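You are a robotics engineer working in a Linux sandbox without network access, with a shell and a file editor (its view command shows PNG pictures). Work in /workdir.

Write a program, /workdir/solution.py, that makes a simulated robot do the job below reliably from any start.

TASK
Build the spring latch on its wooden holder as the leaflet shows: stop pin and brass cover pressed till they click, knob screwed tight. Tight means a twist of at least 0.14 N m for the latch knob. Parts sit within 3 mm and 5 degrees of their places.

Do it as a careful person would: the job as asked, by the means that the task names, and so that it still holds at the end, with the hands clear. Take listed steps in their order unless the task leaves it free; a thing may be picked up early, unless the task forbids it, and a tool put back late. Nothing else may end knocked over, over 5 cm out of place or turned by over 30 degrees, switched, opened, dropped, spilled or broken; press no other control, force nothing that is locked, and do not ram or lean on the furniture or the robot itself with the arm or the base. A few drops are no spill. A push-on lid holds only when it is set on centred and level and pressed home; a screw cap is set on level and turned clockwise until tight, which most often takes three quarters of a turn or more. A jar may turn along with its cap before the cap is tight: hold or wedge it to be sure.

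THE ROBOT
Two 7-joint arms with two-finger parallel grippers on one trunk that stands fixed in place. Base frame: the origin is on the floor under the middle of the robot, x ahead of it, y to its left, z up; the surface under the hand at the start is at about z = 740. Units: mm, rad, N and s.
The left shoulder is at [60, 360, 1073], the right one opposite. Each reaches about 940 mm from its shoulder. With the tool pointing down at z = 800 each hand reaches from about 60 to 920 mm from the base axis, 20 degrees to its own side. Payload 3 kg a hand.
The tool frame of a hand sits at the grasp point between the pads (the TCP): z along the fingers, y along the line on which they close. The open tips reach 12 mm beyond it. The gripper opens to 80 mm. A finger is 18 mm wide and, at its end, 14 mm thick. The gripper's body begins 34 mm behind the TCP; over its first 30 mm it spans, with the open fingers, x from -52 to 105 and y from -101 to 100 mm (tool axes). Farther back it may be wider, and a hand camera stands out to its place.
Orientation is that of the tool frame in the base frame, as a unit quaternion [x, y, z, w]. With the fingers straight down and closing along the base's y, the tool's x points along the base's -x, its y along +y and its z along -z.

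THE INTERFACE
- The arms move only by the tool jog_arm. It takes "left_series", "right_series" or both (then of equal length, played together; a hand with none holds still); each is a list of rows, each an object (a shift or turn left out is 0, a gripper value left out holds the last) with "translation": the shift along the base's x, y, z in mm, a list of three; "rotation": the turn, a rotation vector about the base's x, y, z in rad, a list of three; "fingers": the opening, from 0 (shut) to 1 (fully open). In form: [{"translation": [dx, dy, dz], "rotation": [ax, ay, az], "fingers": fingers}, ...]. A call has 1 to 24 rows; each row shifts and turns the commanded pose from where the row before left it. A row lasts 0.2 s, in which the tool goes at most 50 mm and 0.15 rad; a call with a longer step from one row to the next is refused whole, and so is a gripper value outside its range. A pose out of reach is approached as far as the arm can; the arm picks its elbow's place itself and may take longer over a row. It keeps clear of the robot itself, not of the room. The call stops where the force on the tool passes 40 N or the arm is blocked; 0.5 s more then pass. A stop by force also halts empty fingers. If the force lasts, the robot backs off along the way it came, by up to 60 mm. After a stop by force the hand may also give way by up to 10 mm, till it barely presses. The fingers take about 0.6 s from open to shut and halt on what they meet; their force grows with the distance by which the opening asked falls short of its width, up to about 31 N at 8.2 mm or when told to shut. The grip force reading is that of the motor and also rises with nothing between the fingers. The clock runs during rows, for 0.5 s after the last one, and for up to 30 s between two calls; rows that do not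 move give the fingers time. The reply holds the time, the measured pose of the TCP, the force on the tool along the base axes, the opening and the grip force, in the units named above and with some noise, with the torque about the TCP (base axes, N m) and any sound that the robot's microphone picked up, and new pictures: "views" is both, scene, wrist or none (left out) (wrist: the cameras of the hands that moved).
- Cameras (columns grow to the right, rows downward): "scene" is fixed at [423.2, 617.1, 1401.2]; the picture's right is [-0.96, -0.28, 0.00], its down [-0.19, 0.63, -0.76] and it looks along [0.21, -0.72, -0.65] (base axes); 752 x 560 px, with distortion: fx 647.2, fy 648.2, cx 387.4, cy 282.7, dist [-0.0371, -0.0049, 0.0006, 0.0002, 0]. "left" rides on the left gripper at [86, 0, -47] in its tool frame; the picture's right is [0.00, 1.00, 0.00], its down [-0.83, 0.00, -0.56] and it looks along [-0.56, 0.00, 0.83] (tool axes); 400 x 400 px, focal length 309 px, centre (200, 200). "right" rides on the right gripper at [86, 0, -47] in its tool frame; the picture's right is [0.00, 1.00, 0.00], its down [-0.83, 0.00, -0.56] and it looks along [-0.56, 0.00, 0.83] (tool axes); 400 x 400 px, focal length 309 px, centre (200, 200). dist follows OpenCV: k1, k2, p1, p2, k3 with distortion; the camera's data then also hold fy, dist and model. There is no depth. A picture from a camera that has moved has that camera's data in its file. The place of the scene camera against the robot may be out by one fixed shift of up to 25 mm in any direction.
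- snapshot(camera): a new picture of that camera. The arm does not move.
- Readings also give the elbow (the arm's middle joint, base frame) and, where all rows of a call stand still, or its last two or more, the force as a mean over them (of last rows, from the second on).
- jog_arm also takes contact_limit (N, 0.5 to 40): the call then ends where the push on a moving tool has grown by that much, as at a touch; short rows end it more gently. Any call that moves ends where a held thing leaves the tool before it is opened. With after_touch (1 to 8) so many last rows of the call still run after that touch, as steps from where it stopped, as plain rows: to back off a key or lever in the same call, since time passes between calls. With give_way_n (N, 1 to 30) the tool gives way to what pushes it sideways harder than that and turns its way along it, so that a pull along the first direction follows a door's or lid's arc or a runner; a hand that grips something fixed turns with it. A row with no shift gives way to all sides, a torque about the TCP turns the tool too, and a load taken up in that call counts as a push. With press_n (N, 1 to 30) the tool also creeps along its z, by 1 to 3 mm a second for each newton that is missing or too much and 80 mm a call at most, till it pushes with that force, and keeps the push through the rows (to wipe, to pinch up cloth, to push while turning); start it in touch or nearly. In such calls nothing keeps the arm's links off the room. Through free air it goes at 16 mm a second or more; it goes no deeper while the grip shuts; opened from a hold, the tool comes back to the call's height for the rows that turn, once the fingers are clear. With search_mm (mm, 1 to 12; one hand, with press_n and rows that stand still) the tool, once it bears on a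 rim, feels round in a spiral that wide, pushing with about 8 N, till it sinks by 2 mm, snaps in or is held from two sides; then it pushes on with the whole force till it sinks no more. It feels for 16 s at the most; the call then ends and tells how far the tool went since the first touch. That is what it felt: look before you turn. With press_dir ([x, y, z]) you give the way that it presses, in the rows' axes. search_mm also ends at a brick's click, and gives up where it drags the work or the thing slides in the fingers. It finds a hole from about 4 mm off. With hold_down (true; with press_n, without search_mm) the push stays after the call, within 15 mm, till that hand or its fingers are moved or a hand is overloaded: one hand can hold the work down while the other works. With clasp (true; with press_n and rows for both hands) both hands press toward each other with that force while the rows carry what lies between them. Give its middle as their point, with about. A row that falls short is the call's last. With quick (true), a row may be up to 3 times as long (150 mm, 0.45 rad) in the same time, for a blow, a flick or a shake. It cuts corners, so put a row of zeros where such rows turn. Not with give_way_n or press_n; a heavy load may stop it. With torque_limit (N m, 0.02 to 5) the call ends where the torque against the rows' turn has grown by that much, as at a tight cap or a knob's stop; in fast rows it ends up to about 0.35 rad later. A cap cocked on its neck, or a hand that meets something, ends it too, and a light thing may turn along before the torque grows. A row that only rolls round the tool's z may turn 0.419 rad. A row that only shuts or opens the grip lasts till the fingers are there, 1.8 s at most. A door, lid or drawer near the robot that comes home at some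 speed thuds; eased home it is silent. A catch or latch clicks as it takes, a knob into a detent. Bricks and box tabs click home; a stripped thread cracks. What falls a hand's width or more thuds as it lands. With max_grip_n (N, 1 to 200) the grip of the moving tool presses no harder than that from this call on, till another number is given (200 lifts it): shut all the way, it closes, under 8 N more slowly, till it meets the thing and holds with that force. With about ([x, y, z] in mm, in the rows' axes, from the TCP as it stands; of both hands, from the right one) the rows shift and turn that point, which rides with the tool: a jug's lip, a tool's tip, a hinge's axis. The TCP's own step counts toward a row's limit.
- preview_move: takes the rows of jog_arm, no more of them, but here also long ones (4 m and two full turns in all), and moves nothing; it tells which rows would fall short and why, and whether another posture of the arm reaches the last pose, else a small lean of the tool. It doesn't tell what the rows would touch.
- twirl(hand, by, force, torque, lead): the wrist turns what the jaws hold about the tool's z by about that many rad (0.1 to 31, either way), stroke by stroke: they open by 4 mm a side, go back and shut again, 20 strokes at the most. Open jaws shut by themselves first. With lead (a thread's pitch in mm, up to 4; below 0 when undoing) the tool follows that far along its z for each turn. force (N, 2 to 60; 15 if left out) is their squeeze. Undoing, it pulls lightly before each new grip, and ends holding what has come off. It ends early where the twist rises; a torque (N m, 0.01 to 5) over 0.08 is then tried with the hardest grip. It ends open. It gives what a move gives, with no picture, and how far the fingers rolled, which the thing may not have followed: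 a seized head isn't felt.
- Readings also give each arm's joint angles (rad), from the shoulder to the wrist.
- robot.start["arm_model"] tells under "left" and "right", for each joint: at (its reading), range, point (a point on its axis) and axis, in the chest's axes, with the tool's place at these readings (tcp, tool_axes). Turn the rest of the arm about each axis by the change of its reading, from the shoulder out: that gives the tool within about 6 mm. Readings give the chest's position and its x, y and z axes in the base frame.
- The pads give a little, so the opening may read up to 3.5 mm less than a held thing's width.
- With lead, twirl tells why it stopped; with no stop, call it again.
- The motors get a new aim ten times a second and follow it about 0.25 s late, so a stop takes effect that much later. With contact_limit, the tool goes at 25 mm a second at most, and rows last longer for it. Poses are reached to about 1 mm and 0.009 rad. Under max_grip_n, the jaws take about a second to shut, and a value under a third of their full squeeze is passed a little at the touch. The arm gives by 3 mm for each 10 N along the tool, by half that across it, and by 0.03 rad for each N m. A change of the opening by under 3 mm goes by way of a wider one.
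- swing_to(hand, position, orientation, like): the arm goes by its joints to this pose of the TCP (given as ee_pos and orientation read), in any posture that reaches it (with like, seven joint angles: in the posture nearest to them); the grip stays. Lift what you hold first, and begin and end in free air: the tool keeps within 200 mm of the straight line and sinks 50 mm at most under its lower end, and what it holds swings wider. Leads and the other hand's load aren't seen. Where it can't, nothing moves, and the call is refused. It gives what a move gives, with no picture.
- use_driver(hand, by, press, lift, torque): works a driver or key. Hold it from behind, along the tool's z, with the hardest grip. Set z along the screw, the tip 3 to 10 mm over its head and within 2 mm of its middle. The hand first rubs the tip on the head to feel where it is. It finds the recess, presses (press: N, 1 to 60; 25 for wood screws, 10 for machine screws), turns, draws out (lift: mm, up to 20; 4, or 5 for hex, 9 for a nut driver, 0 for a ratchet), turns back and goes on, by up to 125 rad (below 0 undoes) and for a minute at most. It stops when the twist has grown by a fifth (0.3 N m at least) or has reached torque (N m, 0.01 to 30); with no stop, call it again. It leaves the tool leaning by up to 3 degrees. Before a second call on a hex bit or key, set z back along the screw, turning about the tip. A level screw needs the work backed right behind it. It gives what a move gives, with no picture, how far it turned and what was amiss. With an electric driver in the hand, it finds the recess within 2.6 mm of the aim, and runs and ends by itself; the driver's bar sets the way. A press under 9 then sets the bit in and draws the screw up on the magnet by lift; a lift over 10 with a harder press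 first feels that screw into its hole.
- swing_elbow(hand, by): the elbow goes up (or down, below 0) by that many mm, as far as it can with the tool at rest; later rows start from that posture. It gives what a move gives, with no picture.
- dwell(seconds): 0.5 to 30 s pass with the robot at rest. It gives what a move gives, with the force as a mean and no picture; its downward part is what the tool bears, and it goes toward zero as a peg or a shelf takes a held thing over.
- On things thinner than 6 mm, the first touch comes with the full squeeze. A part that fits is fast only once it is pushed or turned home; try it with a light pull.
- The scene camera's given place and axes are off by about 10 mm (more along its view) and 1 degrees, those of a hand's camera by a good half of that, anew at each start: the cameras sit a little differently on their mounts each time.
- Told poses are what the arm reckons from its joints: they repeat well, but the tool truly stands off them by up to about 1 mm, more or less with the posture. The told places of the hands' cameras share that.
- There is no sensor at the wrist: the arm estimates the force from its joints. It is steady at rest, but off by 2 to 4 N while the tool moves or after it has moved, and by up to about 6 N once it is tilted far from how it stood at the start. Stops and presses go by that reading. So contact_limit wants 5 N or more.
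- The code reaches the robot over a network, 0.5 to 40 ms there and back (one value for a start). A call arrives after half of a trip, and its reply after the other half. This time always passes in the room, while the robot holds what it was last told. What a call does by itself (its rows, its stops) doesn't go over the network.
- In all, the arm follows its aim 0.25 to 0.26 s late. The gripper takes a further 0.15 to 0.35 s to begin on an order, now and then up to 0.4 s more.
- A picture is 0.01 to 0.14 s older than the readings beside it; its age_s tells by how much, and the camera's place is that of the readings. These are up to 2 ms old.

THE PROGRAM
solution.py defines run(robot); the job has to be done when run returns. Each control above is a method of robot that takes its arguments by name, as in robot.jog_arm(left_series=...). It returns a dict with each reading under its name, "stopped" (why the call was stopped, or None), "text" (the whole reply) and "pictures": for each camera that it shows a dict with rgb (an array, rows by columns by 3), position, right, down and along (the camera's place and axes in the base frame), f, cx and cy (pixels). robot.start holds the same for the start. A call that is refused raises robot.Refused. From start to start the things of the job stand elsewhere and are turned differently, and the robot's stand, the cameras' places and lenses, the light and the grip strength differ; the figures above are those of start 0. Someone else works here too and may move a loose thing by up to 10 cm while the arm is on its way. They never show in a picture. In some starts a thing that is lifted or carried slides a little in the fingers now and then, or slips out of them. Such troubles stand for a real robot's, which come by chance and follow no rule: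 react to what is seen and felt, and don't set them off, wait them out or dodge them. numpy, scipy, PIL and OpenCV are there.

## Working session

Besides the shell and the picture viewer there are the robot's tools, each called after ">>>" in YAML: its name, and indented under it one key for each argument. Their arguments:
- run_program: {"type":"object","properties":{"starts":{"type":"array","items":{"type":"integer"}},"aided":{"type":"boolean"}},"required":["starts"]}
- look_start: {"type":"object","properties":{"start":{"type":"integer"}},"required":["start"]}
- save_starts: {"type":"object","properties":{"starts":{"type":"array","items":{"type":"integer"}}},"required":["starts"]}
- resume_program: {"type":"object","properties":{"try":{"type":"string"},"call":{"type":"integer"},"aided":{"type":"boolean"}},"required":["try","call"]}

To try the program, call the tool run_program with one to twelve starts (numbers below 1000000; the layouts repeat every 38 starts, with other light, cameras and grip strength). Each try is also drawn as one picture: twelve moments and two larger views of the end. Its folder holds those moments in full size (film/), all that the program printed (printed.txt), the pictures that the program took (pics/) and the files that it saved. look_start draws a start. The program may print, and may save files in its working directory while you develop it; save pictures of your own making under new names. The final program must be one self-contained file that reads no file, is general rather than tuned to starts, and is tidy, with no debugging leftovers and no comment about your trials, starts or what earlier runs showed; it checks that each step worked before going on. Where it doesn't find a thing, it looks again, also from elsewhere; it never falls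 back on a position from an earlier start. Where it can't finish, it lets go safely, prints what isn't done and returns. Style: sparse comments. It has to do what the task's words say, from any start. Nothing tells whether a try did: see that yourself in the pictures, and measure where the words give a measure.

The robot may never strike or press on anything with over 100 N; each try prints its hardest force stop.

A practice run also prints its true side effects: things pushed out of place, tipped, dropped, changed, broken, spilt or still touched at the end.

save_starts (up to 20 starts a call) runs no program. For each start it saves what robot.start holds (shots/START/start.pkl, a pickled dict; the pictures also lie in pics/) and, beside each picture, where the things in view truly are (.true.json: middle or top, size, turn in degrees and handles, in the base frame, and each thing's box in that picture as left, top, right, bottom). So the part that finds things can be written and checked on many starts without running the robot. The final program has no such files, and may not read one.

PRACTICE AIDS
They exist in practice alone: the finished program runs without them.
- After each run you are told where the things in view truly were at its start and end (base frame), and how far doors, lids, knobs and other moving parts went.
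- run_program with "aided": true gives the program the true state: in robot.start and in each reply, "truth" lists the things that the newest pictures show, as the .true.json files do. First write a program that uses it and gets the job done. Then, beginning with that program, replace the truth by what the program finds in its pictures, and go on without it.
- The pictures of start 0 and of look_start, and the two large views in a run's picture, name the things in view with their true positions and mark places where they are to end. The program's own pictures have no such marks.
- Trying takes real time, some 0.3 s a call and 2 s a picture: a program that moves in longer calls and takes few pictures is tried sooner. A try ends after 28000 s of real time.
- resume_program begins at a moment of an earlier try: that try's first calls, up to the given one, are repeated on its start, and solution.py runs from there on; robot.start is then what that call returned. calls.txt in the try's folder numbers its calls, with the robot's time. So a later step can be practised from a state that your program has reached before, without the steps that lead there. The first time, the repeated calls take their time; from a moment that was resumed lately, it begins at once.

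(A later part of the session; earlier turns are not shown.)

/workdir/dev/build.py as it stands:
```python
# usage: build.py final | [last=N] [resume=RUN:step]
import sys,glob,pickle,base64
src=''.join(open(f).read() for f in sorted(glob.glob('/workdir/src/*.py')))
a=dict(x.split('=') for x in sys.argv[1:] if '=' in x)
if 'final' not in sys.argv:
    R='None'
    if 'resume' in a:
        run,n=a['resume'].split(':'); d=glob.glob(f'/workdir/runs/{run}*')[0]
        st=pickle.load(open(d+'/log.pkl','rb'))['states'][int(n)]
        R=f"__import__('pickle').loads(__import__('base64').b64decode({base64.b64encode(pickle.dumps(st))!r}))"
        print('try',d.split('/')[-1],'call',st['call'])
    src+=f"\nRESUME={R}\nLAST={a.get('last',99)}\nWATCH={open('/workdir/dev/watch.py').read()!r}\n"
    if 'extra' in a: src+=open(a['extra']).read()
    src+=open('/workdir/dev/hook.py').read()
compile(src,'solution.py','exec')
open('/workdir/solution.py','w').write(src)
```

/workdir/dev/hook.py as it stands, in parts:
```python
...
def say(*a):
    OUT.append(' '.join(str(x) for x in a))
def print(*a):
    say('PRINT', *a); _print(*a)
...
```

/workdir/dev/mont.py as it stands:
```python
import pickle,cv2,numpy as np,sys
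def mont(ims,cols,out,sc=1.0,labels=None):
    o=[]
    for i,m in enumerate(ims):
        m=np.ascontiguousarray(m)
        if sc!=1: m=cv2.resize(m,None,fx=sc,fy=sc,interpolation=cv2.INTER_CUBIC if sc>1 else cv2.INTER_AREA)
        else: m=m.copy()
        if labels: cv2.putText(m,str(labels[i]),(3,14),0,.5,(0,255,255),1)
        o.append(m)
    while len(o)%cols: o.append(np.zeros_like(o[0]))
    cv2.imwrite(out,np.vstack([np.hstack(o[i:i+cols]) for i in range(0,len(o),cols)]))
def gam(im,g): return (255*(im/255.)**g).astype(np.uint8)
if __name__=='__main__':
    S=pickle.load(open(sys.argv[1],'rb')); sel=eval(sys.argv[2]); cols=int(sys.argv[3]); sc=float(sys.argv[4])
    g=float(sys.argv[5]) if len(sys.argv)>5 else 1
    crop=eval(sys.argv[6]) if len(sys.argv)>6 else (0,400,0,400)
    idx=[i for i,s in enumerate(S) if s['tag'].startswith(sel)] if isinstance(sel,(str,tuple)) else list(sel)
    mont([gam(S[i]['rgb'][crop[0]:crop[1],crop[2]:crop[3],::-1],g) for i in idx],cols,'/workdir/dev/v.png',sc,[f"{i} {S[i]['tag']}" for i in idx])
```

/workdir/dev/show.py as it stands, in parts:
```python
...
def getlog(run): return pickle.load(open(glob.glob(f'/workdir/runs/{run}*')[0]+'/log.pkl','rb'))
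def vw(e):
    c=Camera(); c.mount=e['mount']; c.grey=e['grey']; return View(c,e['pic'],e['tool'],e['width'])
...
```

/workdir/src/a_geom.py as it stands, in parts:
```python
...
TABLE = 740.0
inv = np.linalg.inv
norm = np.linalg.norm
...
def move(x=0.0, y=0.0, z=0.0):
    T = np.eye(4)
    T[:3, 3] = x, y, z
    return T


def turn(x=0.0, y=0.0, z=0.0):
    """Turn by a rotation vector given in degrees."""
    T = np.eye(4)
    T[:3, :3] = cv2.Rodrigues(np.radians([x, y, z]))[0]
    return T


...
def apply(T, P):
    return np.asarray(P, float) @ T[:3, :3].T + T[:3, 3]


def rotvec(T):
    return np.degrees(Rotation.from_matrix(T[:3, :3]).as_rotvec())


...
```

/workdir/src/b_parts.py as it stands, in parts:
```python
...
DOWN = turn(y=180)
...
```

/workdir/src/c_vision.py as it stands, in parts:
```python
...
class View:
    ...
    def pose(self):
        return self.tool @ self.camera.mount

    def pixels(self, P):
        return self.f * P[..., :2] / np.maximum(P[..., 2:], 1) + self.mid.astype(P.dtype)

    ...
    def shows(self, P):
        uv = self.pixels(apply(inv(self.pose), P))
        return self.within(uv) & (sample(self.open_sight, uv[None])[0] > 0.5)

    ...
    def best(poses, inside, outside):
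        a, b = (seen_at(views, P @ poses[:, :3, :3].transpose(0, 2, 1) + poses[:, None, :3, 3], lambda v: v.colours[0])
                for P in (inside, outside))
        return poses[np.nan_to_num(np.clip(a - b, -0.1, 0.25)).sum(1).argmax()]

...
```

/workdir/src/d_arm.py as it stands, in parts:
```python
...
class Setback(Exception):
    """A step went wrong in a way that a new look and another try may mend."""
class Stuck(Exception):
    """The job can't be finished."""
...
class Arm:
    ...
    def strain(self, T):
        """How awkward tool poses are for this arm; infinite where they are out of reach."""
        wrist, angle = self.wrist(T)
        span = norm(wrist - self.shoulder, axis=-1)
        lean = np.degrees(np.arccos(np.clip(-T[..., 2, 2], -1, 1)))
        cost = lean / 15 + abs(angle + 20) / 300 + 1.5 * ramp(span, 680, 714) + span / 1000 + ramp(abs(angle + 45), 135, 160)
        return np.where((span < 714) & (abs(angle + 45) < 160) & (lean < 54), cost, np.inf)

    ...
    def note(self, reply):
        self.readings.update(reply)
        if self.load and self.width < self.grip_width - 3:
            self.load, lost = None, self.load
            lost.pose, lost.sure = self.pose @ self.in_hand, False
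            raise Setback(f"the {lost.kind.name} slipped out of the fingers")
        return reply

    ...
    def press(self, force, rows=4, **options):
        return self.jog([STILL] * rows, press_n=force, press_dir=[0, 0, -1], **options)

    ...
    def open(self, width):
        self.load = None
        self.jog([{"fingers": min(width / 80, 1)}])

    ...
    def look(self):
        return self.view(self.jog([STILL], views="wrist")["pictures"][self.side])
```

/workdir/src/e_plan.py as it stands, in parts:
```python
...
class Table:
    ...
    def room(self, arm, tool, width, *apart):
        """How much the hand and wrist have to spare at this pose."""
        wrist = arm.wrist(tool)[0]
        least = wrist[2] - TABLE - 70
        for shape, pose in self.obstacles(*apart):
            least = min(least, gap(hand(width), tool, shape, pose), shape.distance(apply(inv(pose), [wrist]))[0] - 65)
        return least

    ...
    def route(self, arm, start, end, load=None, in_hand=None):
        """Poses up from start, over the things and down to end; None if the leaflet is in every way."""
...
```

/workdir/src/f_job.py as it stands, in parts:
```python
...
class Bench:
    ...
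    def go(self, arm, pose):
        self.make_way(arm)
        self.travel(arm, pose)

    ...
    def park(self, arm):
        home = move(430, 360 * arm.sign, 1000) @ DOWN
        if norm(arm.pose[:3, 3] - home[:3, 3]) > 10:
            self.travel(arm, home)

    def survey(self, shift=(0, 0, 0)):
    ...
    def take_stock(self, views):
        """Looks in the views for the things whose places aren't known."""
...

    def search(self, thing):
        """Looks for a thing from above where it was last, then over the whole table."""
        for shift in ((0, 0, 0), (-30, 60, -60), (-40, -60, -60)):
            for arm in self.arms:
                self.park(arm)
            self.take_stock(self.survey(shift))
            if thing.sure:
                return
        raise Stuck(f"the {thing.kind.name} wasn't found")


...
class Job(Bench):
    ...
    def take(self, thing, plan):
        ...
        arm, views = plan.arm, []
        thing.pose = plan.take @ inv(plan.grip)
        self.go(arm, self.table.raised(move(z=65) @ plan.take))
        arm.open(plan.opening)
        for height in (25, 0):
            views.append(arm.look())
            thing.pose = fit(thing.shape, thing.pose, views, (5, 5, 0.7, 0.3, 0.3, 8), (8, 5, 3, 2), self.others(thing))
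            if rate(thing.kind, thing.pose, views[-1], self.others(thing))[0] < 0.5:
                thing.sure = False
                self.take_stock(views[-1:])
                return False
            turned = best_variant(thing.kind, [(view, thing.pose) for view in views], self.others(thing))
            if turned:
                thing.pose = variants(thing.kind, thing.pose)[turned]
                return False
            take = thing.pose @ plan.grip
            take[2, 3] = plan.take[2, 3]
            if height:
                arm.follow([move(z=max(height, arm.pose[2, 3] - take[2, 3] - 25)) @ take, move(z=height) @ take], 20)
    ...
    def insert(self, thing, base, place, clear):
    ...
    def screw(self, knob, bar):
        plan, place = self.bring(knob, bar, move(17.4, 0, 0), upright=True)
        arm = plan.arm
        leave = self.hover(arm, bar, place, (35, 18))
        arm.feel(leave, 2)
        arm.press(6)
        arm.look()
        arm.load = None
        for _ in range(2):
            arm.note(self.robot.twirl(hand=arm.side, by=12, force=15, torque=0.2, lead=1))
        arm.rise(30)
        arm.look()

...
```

```bash
cd /workdir && ls runs | tail -1; cut -c1-260 runs/022*/log.txt
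```

```text
022_start54
== step 5 at call 131 clock 195.8
  plan bar [513.  -20.7 746. ] (2.3, 'right', 'lean', array([ 0., -0.]), 'yaw', 89, 90, 'open', 23.8, 'at', array([60., -0.,  9.]))
      #142 jog_a r {'contact_limit': 7} [ 107.6 -192.5   13. ] F [ 2.1 -0.1  0.9] w 24.0  
      #143 jog_a r {'max_grip_n': 60} [ 107.5 -192.6   12.9] F [1.5 0.  0.6] w 11.8  
    v2 load moved [-0.1 -0.2 -0.6  0.   0.4  0.1] rate 0.40
    v3 load moved [ 0.1  0.1 -0.2 -0.1  0.2  0.2] rate 0.48
    v3 holder moved [-0.   0.2  0.   0.  -0.   0. ] base [-0.5  0.5  0.1 -0.  -0.1  0.1] sup 0.94 0.88
    v4 load moved [ 0.2  0.1 -0.1  0.   0.1  0. ] rate 0.29
    v4 holder moved [ 0.3  0.  -0.2  0.   0.   0. ] base [ 0.3 -0.  -0.2  0.   0.   0. ] sup 1.00 0.00
      #158 jog_a r {'contact_limit': 15} [163.9   0.3  43.3] F [ 0.6  1.2 -2.2] w 11.8  
    v5 load moved [ 0.2 -0.1 -0.  -0.1  0.1 -0. ] rate 0.47
      #160 jog_a r {'contact_limit': 15} [128.9   0.4  44.8] F [ 1.1 -1.1 -1.9] w 11.8  
    v6 load moved [ 0.2  0.  -0.2 -0.2  0.2  0.1] rate 0.37
      #162 jog_a r {'contact_limit': 15} [94.   0.5 43.6] F [ 0.7 -1.1 -2.5] w 11.8  
    v7 load moved [-0.  -0.1 -0.   0.   0.  -0.1] rate 0.62
      #164 jog_a r {'contact_limit': 15} [62.7 -0.8 44.1] F [ 1.  -0.7 -4.5] w 11.8  
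    v8 load moved [ 0.1  0.1 -0.  -0.   0.  -0.1] rate 0.74
   cpu 1
== step 6 at call 168 clock 240.3
  plan stop pin [657.4 104.9 750. ] (1.4, 'left', 'lean', array([ 0., -0.]), 'yaw', -45, -90, 'open', 25.7, 'at', array([ 0.,  0., 13.]))
      #176 jog_a l {'contact_limit': 7} [-74.7 -47.9  13. ] F [-0.6  0.6 -2.1] w 25.9  
      #177 jog_a l {'max_grip_n': 60} [-74.8 -47.9  13. ] F [ 0.1  0.4 -1.4] w 13.2  
    v12 load moved [ 0.1  0.1  0.  -0.1  2.2 -0.2] rate 0.91
    v13 load moved [ 0.1 -0.  -0.1 -0.2 -0.6 -0. ] rate 0.88
    v13 holder moved [ 0.4 -0.1 -0.2  0.   0.1  0. ] base [ 1.9 -0.  -0.2  0.   0.1  0.1] sup 0.89 0.81
    v14 load moved [-0.  -0.   0.1  0.1  0.3 -0. ] rate 0.91
    v14 holder moved [-0.1 -0.1  0.2 -0.   0.  -0.1] base [-0.2 -0.1  0.2 -0.   0.  -0. ] sup 0.91 0.77
      #189 jog_a l {'contact_limit': 7} [-61.8  -0.6  51.1] F [0.3 2.1 0.1] w 13.0  stopped in row 6 (left hand): the force on the tool changed 
      #190 jog_a l {'press_n': 10, 'search_mm': 3} [-62.    1.2  47.3] F [0.8 2.8 1.8] w 13.0 {'the left tool went since the first touch': [2.1, -0.1, -3.4], 'heard': 'snap'} stopped in row 4 (left hand): it sank and bears again, or is
    lowered -0.8663523238985817 off [ 0.5  2.2 -0.9]
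      #196 jog_a l {'contact_limit': 7} [-61.7  -0.9  66.5] F [-1.   1.2  1.6] w 0.0  
      #197 jog_a l {'press_n': 10} [-62.4  -0.5  65.2] F [-3.   1.5 10.2] w 0.0  
      #198 jog_a l {'press_n': 15} [-62.9   0.1  64.8] F [-5.5 -1.6 14.7] w 0.0  
      #199 jog_a l {'press_n': 20} [-63.2   0.3  64.4] F [-5.3 -1.3 18.9] w 0.0  
      #200 jog_a l {'press_n': 25} [-63.5   0.5  64. ] F [-6.3 -3.  24.5] w 0.0  
      #201 jog_a l {'press_n': 30} [-63.7   1.1  63.4] F [-8.8 -3.8 29.3] w 0.0  
   cpu 1
== step 7 at call 205 clock 290.6
  plan cover [653.2 -81.9 754. ] (2.2, 'right', 'lean', array([-0. ,  0.1]), 'yaw', -76, 90, 'open', 49.5, 'at', array([ 0.,  0., 20.]))
      #213 jog_a r {'contact_limit': 7} [111.6 -52.   17.8] F [-0.2 -0.6  0.2] w 49.9  
      #214 jog_a r {'max_grip_n': 60} [111.7 -52.1  17.8] F [-0.8 -1.3  1.3] w 37.4  
    v19 load moved [ 0.1 -0.2 -0.1 -0.3  0.2 -0.2] rate 0.84
    v20 load moved [-0.   0.1  0.4  0.2  0.3  0.1] rate 0.80
    v20 holder moved [-0.6  0.3  0.3  0.   0.   0. ] base [-0.3  0.4  0.5 -0.  -0.  -0.8] sup 0.92 0.93
    v21 load moved [-0.   0.   0.1  0.   0.1 -0. ] rate 0.87
    v21 holder moved [-0.1  0.2  0.  -0.   0.   0. ] base [-0.1  0.2 -0.1  0.  -0.  -0. ] sup 0.92 0.92
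      #230 jog_a r {'contact_limit': 7} [-0.   0.2 45. ] F [ 0.8 -1.3 -2.7] w 37.4  stopped in row 15 (right hand): the force on the tool change
      #231 jog_a r {'press_n': 10, 'search_mm': 3} [ 0.5 -0.4 40.7] F [0.2 0.3 1.4] w 37.4 {'the right tool went since the first touch': [-0.8, -0.4, -3.3], 'heard': 'snap'} stopped in row 4 (right hand): it sank and bears again, or i
    lowered -0.37195801789425786 off [-0.3 -0.2 -0.4]
      #237 jog_a r {'contact_limit': 7} [-9.6  0.1 63.2] F [ 1.  -3.3  4.7] w 0.0  
      #238 jog_a r {'press_n': 10} [-9.6  0.2 63.2] F [ 2.8 -5.2  9.9] w 0.0  
      #239 jog_a r {'press_n': 15} [-9.9  0.5 63.1] F [ 3.8 -6.7 14.6] w 0.0  
      #240 jog_a r {'press_n': 20} [-10.    0.5  63. ] F [ 5.6 -9.  20.7] w 0.0  
      #241 jog_a r {'press_n': 25} [-10.    0.5  63. ] F [  7.2 -11.   25.6] w 0.0  
      #242 jog_a r {'press_n': 30} [-10.    0.5  63. ] F [  7.9 -13.4  29.2] w 0.0  
   cpu 1
== step 8 at call 246 clock 347.3
  plan knob [635.9 174.2 760. ] (1.6, 'left', 'lean', array([ 0., -0.]), 'yaw', -31, -45, 'open', 39.6, 'at', array([-0. ,  0. , 33.3]))
  stock [('knob', [580.0, 226.0, 760.0])]
  plan knob [579.8 226.1 760. ] None
ck (most recent call last):
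  File "solution.py", line 1327, in run
    _run(spy)
    ~~~~^^^^^
  File "solution.py", line 1231, in run
    job.step(n)
    ~~~~~~~~^^^
  File "solution.py", line 1307, in step
    r = _step(self, n); say(f'   cpu {time.process_time() - t:.0f}')
  File "solution.py", line 1225, in step
    self.screw(knob, bar)
    ~~~~~~~~~~^^^^^^^^^^^
  File "solution.py", line 1194, in screw
    plan, place = self.bring(knob, bar, move(17.4, 0, 0), upright=True)
                  ~~~~~~~~~~^^^^^^^^^^^^^^^^^^^^^^^^^^^^^^^^^^^^^^^^^^^
  File "solution.py", line 1133, in bring
    raise Stuck(f"the {thing.kind.name} is out of reach")
<run_path>.Stuck: the knob is out of reach

== end call 251 clock 355.4 cpu 3
```

```bash
cd /workdir && python dev/show.py 022 "[0,2,3,4,6,8,9,14,15,16,21,22,23,24,1]" 5 0.95; python - <<'EOF'
exec(open('/workdir/dev/show.py').read().split("if __name__")[0])
L=getlog('022')['log']
for n,p,s,pl in L[-1]['things']: print(n,p[:3,3],rotvec(p),s,pl)
EOF
```

```text
wooden holder [705.45  30.12 741.1 ] [ -0.11   0.03 -89.99] True True
knob board [ 570.01 -165.05  739.91] [  0.11  -0.02 -89.91] True False
plate [705.34  30.24 760.23] [  0.05   0.1  -90.52] True True
cover [705.34  30.24 763.23] [  0.05   0.1  -90.52] True True
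bar [704.87  24.62 776.  ] [  0.01   0.06 -89.69] True True
knob [579.79 226.12 780.  ] [  2.33 179.94  -0.07] True False
guide [705.99  71.99 776.25] [ -0.03   0.24 -90.  ] True True
guide [705.18 -11.7  775.96] [ -0.04   0.4  -89.9 ] True True
stop pin [704.5   92.52 775.66] [  0.01   0.06 -89.69] True True
spring [704.98  39.45 775.73] [  0.14   0.27 -89.73] True True
```

View /workdir/dev/v.png

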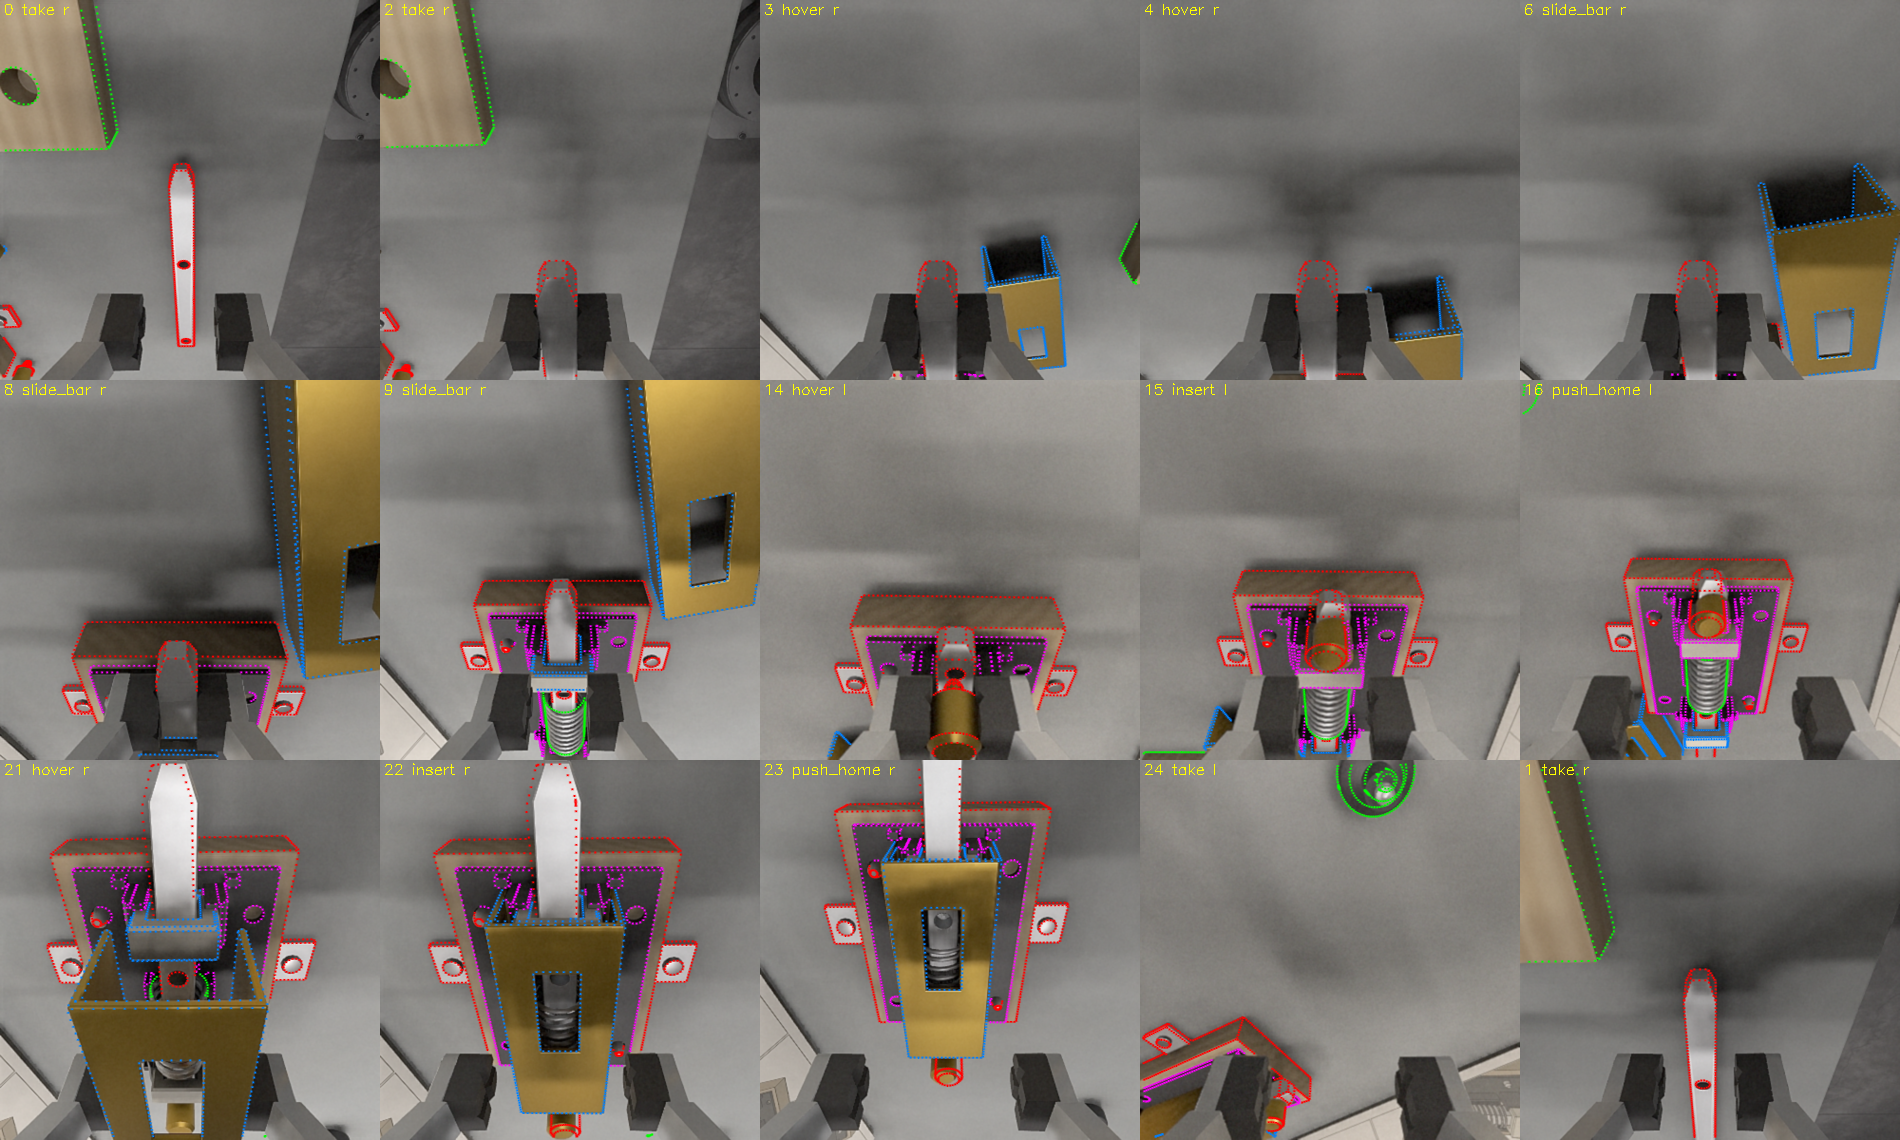

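```bash
cd /workdir && python - <<'EOF'
p='/workdir/src/f_job.py'; s=open(p).read()
s=s.replace('''    def search(self, thing):
        """Looks for a thing from above where it was last, then over the whole table."""
        for shift in ((0, 0, 0), (-30, 60, -60), (-40, -60, -60)):
            for arm in self.arms:
                self.park(arm)
            self.take_stock(self.survey(shift))
            if thing.sure:
                return
        raise Stuck(f"the {thing.kind.name} wasn't found")
''','''    def look_at(self, point, height, arms=None):
        """A view of the point from whichever side a hand gets to best."""
        options = [(arm.strain(tool) + back / 60 + norm(tool[:3, 3] - arm.pose[:3, 3]) / 600, arm, tool)
                   for arm, yaw, back in itertools.product(arms or self.arms, range(0, 360, 30), (0, 40, 80, 120))
                   for tool in [move(*point[:2], TABLE + height) @ turn(z=yaw) @ move(54 - 0.68 * height - back) @ DOWN]]
        for cost, arm, tool in sorted(options, key=lambda o: o[0]):
            if np.isfinite(cost) and self.table.room(arm, tool, 80) > 8 and self.table.route(arm, arm.pose, tool):
                self.go(arm, tool)
                arm.open(80)
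                return arm.look()
        raise Setback("no hand gets near enough to look")

    def inspect(self, thing):
        thing.sure = False
        self.take_stock([self.look_at(thing.centre, 95)])

    def search(self, thing):
        """Looks for a thing round where it was last, then over the whole table."""
        for shift in (None, (0, 0, 0), (-30, 60, -60), (-40, -60, -60)):
            if shift:
                for arm in self.arms:
                    self.park(arm)
                self.take_stock(self.survey(shift))
            elif thing.pose is not None:
                self.take_stock([self.look_at(thing.centre, 200)])
            if thing.sure:
                self.inspect(thing)
            if thing.sure:
                return
        raise Stuck(f"the {thing.kind.name} wasn't found")
''')
s=s.replace('''                thing.sure = False
                self.take_stock(views[-1:])
                return False''','''                thing.sure = False
                return False''')
s=s.replace('''        arm.press(6)
        arm.look()
        arm.load = None
        for _ in range(2):
            arm.note(self.robot.twirl(hand=arm.side, by=12, force=15, torque=0.2, lead=1))
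''','''        arm.press(6)
        arm.look()
        arm.load = None
        for _ in range(4):
            say(arm.note(self.robot.twirl(hand=arm.side, by=6, force=15, torque=0.2, lead=1))["text"])
            arm.look()
''')
open(p,'w').write(s)
EOF
python dev/build.py resume=022:8
```

```text
try 022_start54 call 246
```

>>> resume_program:
  try: "022_start54"
  call: 246

```text
start 54: the program ran to its end; ended at 400 s after 20 calls; force stops 0; side effects: none; picture: runs/023_start54/film.png
truly, at the start (base frame, mm): latch plate middle [676.0, 284.0, 749.0], turned -12.0 degrees; nylon guide middle [569.0, 166.0, 753.0], turned 103.0 degrees; nylon guide middle [577.0, -60.0, 753.0], turned -30.0 degrees; coil spring middle [497.0, 151.0, 751.0], turned -79.0 degrees; latch bar middle [513.0, -20.0, 746.0], turned -91.0 degrees; brass cover middle [653.0, -82.0, 754.0], turned 104.0 degrees; latch knob middle [636.0, 174.0, 760.0], turned -90.0 degrees; stop pin middle [657.0, 105.0, 750.0], turned -173.0 degrees; nylon wheel middle [548.0, 400.0, 749.0], turned -90.0 degrees; rubber buffer middle [640.0, 399.0, 769.0], turned -90.0 degrees; rubber buffer middle [640.0, 451.0, 769.0], turned -90.0 degrees; knob board middle [570.0, -165.0, 749.0], turned -90.0 degrees; axle washer middle [690.0, 399.0, 770.0], turned -90.0 degrees; nylon wheel middle [540.0, 495.0, 749.0], turned -90.0 degrees; axle washer middle [690.0, 451.0, 770.0], turned -90.0 degrees; brass bush middle [740.0, 399.0, 773.0], turned -90.0 degrees
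truly, at the end (base frame, mm): latch plate middle [705.0, 30.0, 769.0], turned -91.0 degrees; coil spring middle [706.0, 40.0, 776.0], turned -92.0 degrees; latch bar middle [705.0, 24.0, 776.0], turned -91.0 degrees; brass cover middle [705.0, 30.0, 777.0], turned -91.0 degrees; latch knob middle [581.0, 226.0, 760.0], turned 127.0 degrees; stop pin middle [707.0, 92.0, 785.0], turned 142.0 degrees; rubber buffer middle [640.0, 399.0, 769.0], turned -90.0 degrees; axle washer middle [690.0, 399.0, 770.0], turned -90.0 degrees; rubber buffer middle [640.0, 451.0, 769.0], turned -90.0 degrees; brass bush middle [740.0, 399.0, 773.0], turned -90.0 degrees; axle board middle [715.0, 425.0, 756.0], turned -90.0 degrees; axle washer middle [690.0, 451.0, 770.0], turned -90.0 degrees; axle bolt middle [790.0, 399.0, 765.0], turned -70.0 degrees; brass bush middle [740.0, 451.0, 773.0], turned -90.0 degrees; axle bolt middle [790.0, 451.0, 765.0], turned -90.0 degrees; knob board middle [570.0, -165.0, 749.0], turned -90.0 degrees
   raise Stuck(f"the {thing.kind.name} is out of reach")
<run_path>.Stuck: the knob is out of reach
```

```bash
cd /workdir && ls runs | tail -1; cut -c1-420 runs/023*/log.txt | grep -vE "^(right_|chest|left_(elbow|force|width|ee))"
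```

```text
023_start54
== step 8 at call 246 clock 363.4
  plan knob [635.9 174.2 760. ] (1.6, 'left', 'lean', array([ 0., -0.]), 'yaw', -31, -45, 'open', 39.6, 'at', array([-0. ,  0. , 33.3]))
  stock [('knob', [587.0, 226.0, 751.0])]
  stock [('knob', None)]
  stock [('knob', [580.0, 226.0, 760.0])]
  stock [('knob', [582.0, 224.0, 751.0])]
  plan knob [582.2 224.  751.3] None
ck (most recent call last):
  File "solution.py", line 1347, in run
    _run(spy)
    ~~~~^^^^^
  File "solution.py", line 1252, in run
    job.step(n)
    ~~~~~~~~^^^
  File "solution.py", line 1327, in step
    r = _step(self, n); say(f'   cpu {time.process_time() - t:.0f}')
  File "solution.py", line 1246, in step
    self.screw(knob, bar)
    ~~~~~~~~~~^^^^^^^^^^^
  File "solution.py", line 1214, in screw
    plan, place = self.bring(knob, bar, move(17.4, 0, 0), upright=True)
                  ~~~~~~~~~~^^^^^^^^^^^^^^^^^^^^^^^^^^^^^^^^^^^^^^^^^^^
  File "solution.py", line 1153, in bring
    raise Stuck(f"the {thing.kind.name} is out of reach")
<run_path>.Stuck: the knob is out of reach

== end call 266 clock 400.0 cpu 5
```

```bash
cd /workdir && python dev/show.py 023 "[1,2,len(L)-1]" 3 4 "(120,280,120,280)"; cp dev/v.png dev/v1.png;  python dev/show.py 023 "[1,2,len(L)-1]" 3 4 "(120,280,120,280)" plain; python -c "
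import cv2,numpy as np
cv2.imwrite('/workdir/dev/v.png',np.vstack([cv2.imread('/workdir/dev/v1.png'),cv2.imread('/workdir/dev/v.png')]))"
```

```text
(no output)
```

View /workdir/dev/v.png

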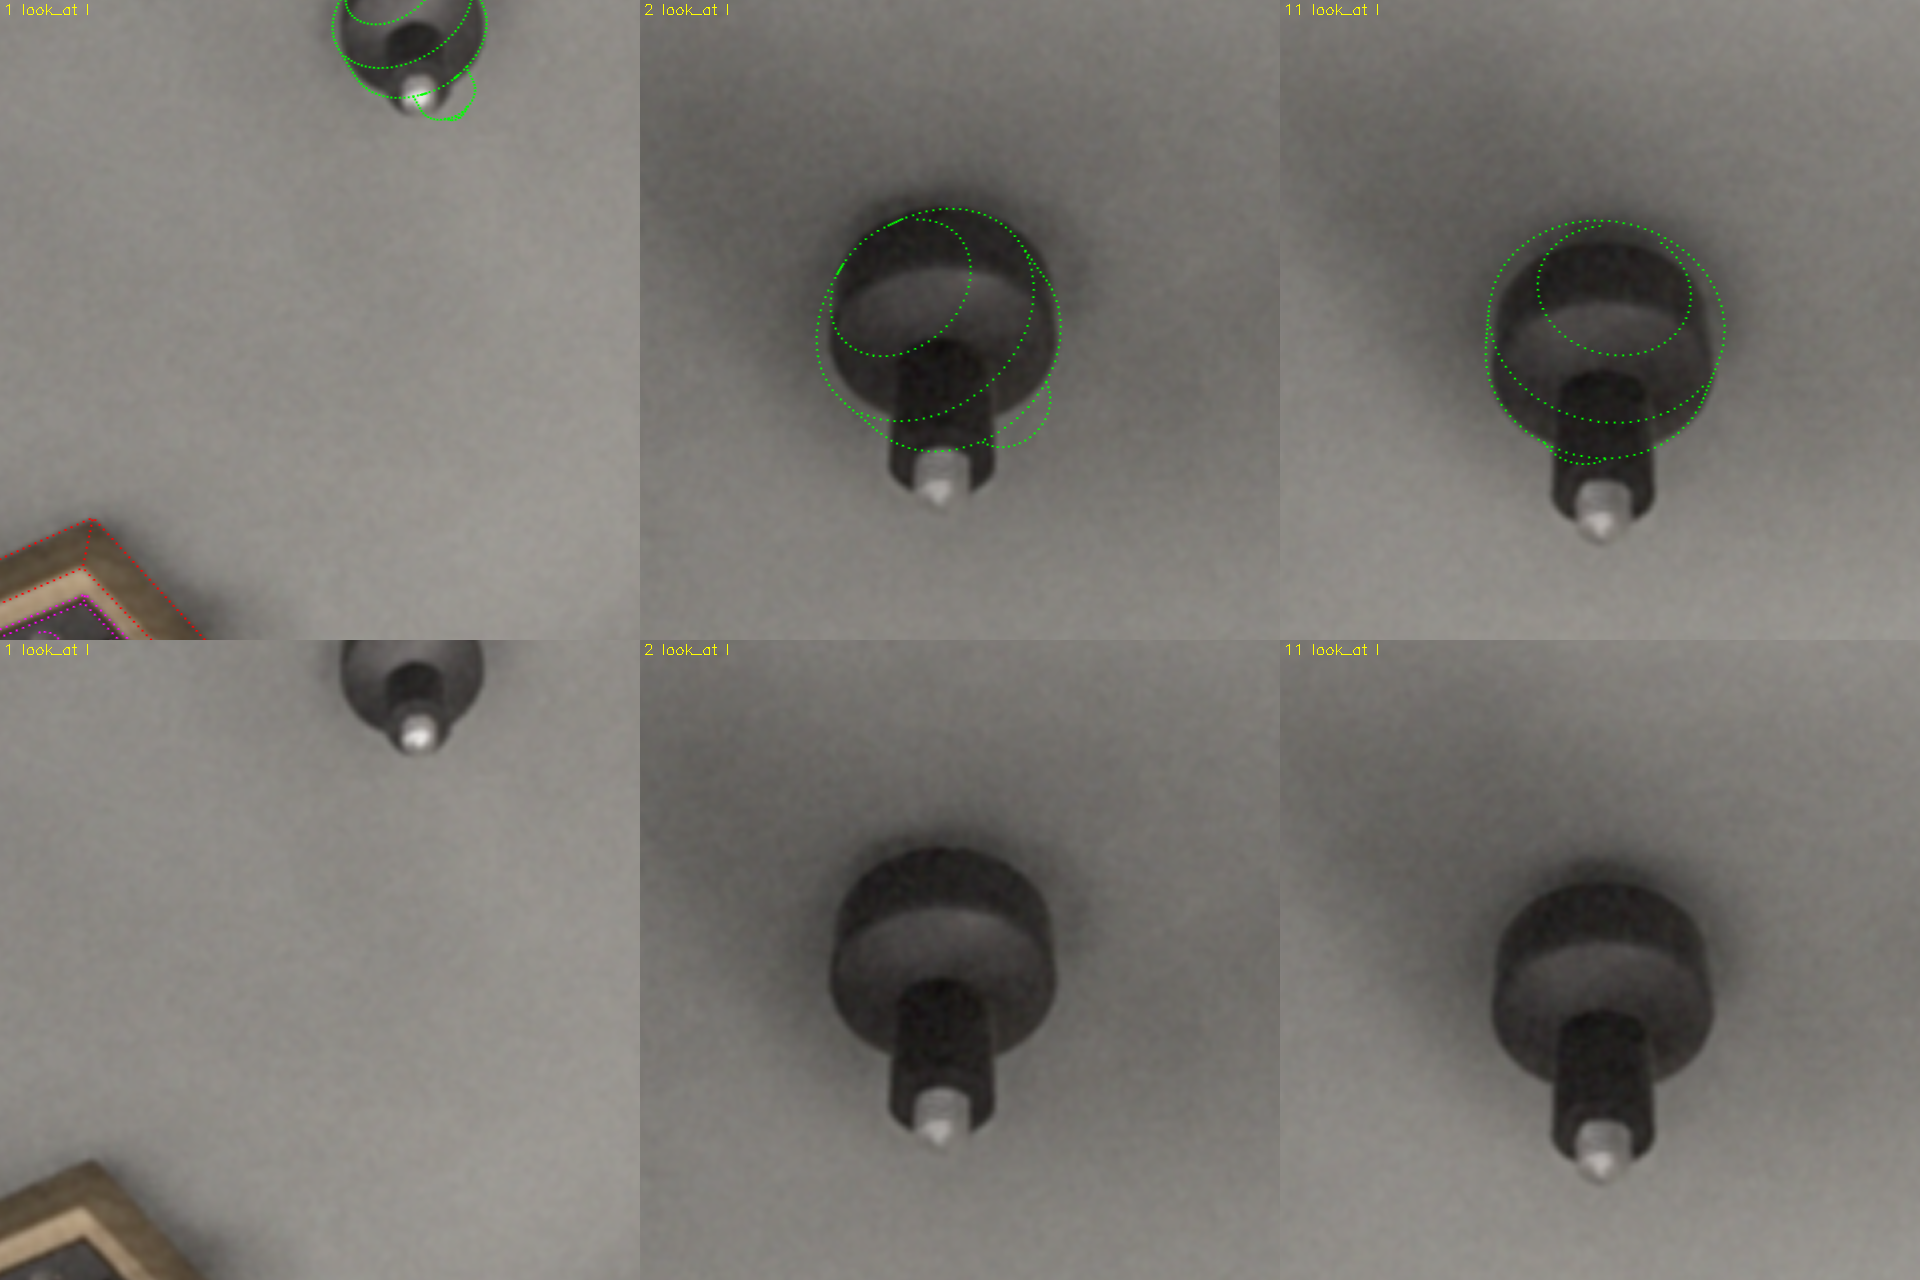

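```bash
cd /workdir && python - <<'EOF'
exec(open('/workdir/dev/show.py').read().split("if __name__")[0])
ims=[];lab=[]
for run in ('019','020','022'):
    for i,e in enumerate(getlog(run)['log']):
        v=vw(e)
        for nm,P in (('old',[636,174,760.]),('new',[581,226,760.])):
            if v.shows(np.array([P]))[0] and (nm=='old' and (run!='019' or i>25 or i<3) or run=='022'):
                u=v.pixels(apply(inv(v.pose),P)); r=int(35*v.f/norm(v.pose[:3,3]-P))
                c=cv2.getRectSubPix(np.clip(v.rgb,0,255).astype(np.uint8)[:,:,::-1].copy(),(2*r,2*r),tuple(map(float,u)))
                ims.append(cv2.resize(gam(c,.7),(160,160))); lab.append(f'{run} {i} {nm} {e["call"]}')
os.remove('/workdir/dev/v.png'); mont(ims,8,'/workdir/dev/v.png',1,lab)
EOF
```

```text
(no output)
```

View /workdir/dev/v.png

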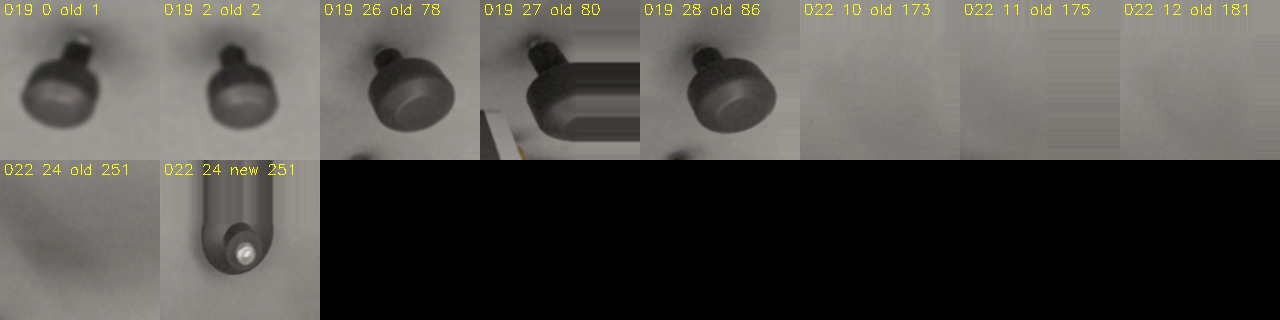

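```bash
cd /workdir && ls runs/019*/film runs/020*/film | tr '\n' ' '; sed -n '84,97p' runs/019*/calls.txt | tr '\n' ' '; python - <<'EOF'
import cv2,glob,os,sys
sys.path.insert(0,'/workdir/dev')
from mont import mont
fs=sorted(glob.glob('/workdir/runs/019*/film/*'))
fs=[f for f in fs if cv2.imread(f) is not None]
print(cv2.imread(fs[0]).shape)
os.remove('/workdir/dev/v.png'); mont([cv2.resize(cv2.imread(f),(600,450)) for f in fs[6:12]],3,'/workdir/dev/v.png',1,[os.path.basename(f) for f in fs[6:12]])
EOF
```

```text
runs/019_start54/film: 00_0s.png 01_17s.png 02_31s.png 03_73s.png 04_85s.png 05_95s.png 06_106s.png 07_119s.png 08_132s.png 09_157s.png 10_175s.png 11_188s.png  runs/020_start54/film: 00_0s.png 01_17s.png 02_37s.png 03_73s.png 04_85s.png 05_95s.png 06_112s.png 07_125s.png 08_140s.png 09_157s.png 10_184s.png 11_195s.png 84 145.0 s jog_arm 85 145.9 s jog_arm 86 146.7 s jog_arm 87 149.2 s jog_arm 88 149.9 s jog_arm 89 150.9 s jog_arm 90 151.6 s jog_arm 91 152.4 s jog_arm 92 154.9 s jog_arm 93 156.1 s jog_arm 94 157.2 s jog_arm 95 157.9 s jog_arm 96 158.1 s preview_move 97 160.2 s jog_arm (400, 640, 3)
```

View /workdir/dev/v.png

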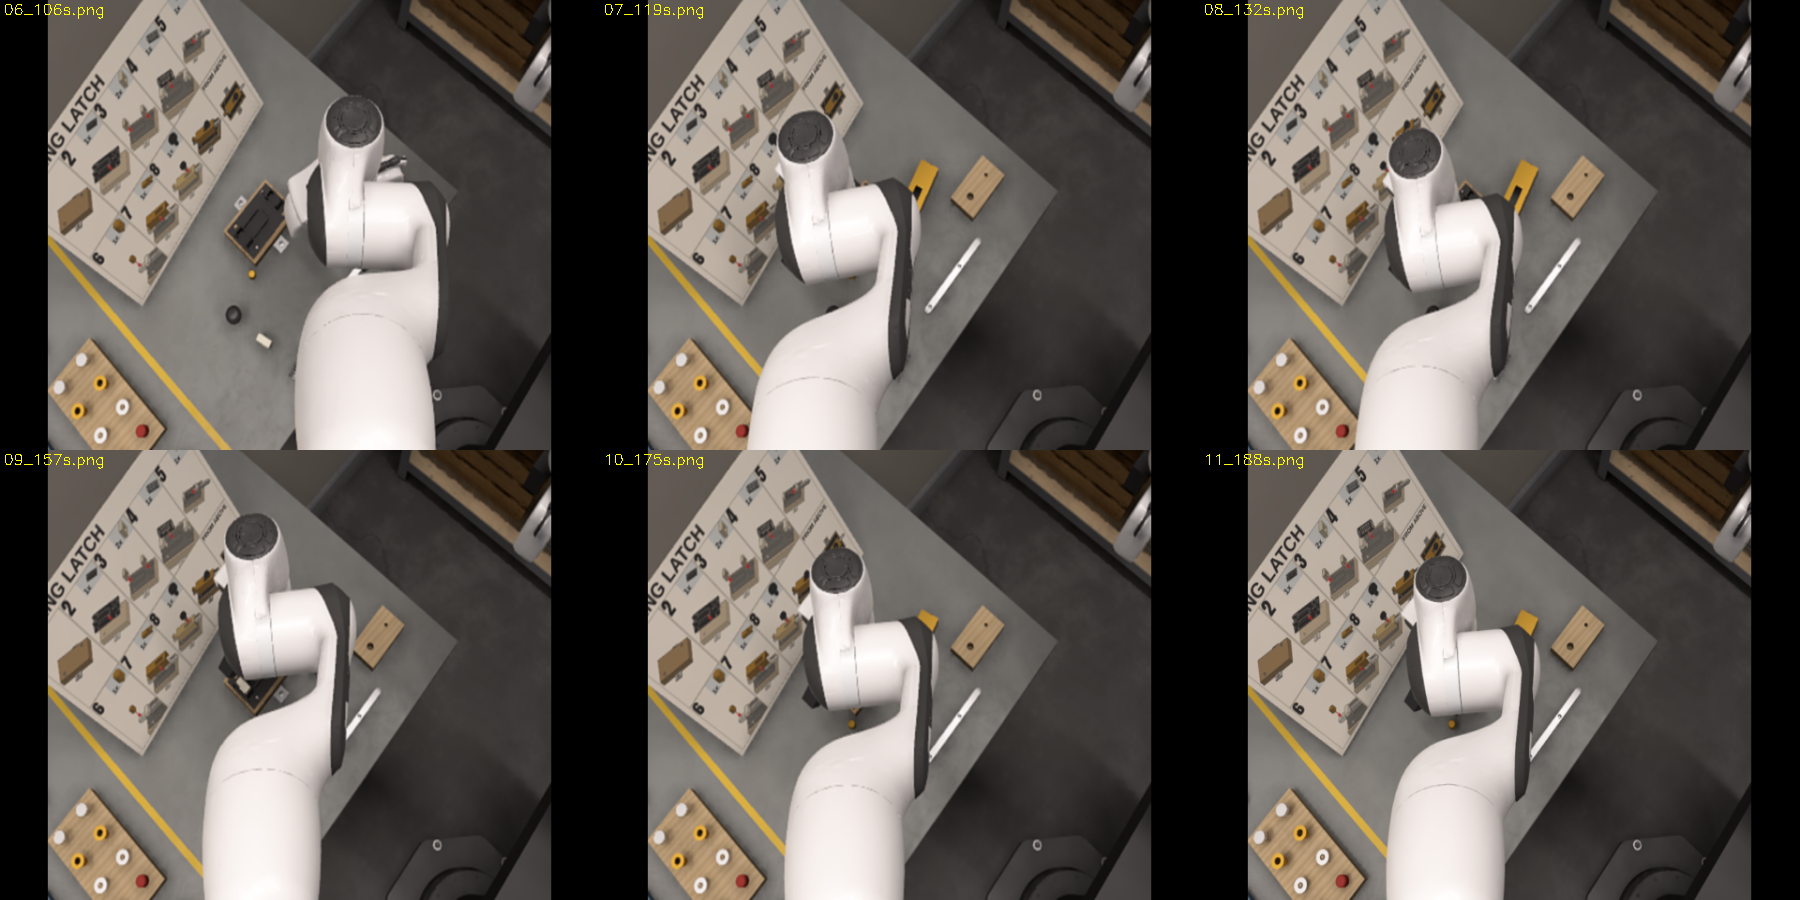

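```bash
cd /workdir && python - <<'EOF'
import cv2,glob,os,sys
sys.path.insert(0,'/workdir/dev')
from mont import mont
fs=sorted(glob.glob('/workdir/runs/022*/film/*')); print([os.path.basename(f) for f in fs])
os.remove('/workdir/dev/v.png'); mont([cv2.imread(f)[130:400,100:420] for f in fs[4:12]],4,'/workdir/dev/v.png',1.2,[os.path.basename(f) for f in fs[4:12]])
EOF
sed -n '168,176p' runs/022*/calls.txt | tr '\n' ' '
```

```text
['00_195s.png', '01_206s.png', '02_218s.png', '03_231s.png', '04_244s.png', '05_257s.png', '06_273s.png', '07_288s.png', '08_305s.png', '09_321s.png', '10_338s.png', '11_355s.png']
168 240.3 s jog_arm 169 244.2 s jog_arm 170 244.2 s preview_move 171 247.0 s jog_arm 172 248.2 s jog_arm 173 248.9 s jog_arm 174 250.0 s jog_arm 175 250.8 s jog_arm 176 253.1 s jog_arm 
```

View /workdir/dev/v.png

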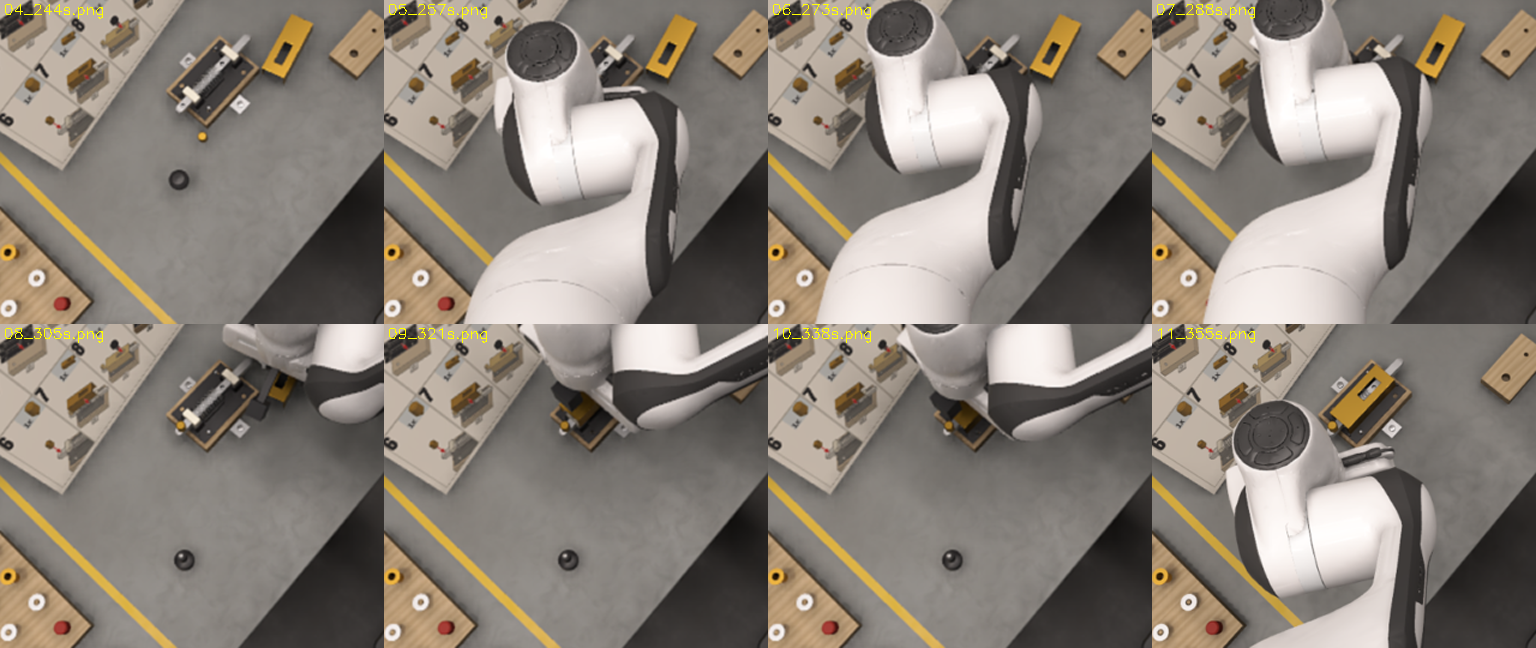

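```bash
cd /workdir && cat src/*.py > solution.py && cat >> solution.py <<'EOF'
def run(robot):
    o=robot.start
    def knob():
        for cam in ('scene','left'):
            for t in robot.snapshot(camera=cam).get('truth') or []:
                if 'latch knob' in t['name']: return t['centre'],t['tilt']
    print(o['left_ee_pos'],knob())
    d=(np.array([657,105,818.])-o['left_ee_pos'])/10
    for k in range(10):
        o=robot.jog_arm(left_series=[{'translation':d.tolist(),'rotation':[0,0,-0.078]}])
        print(np.round(o['left_ee_pos']),knob())
EOF
```

```text
(no output)
```

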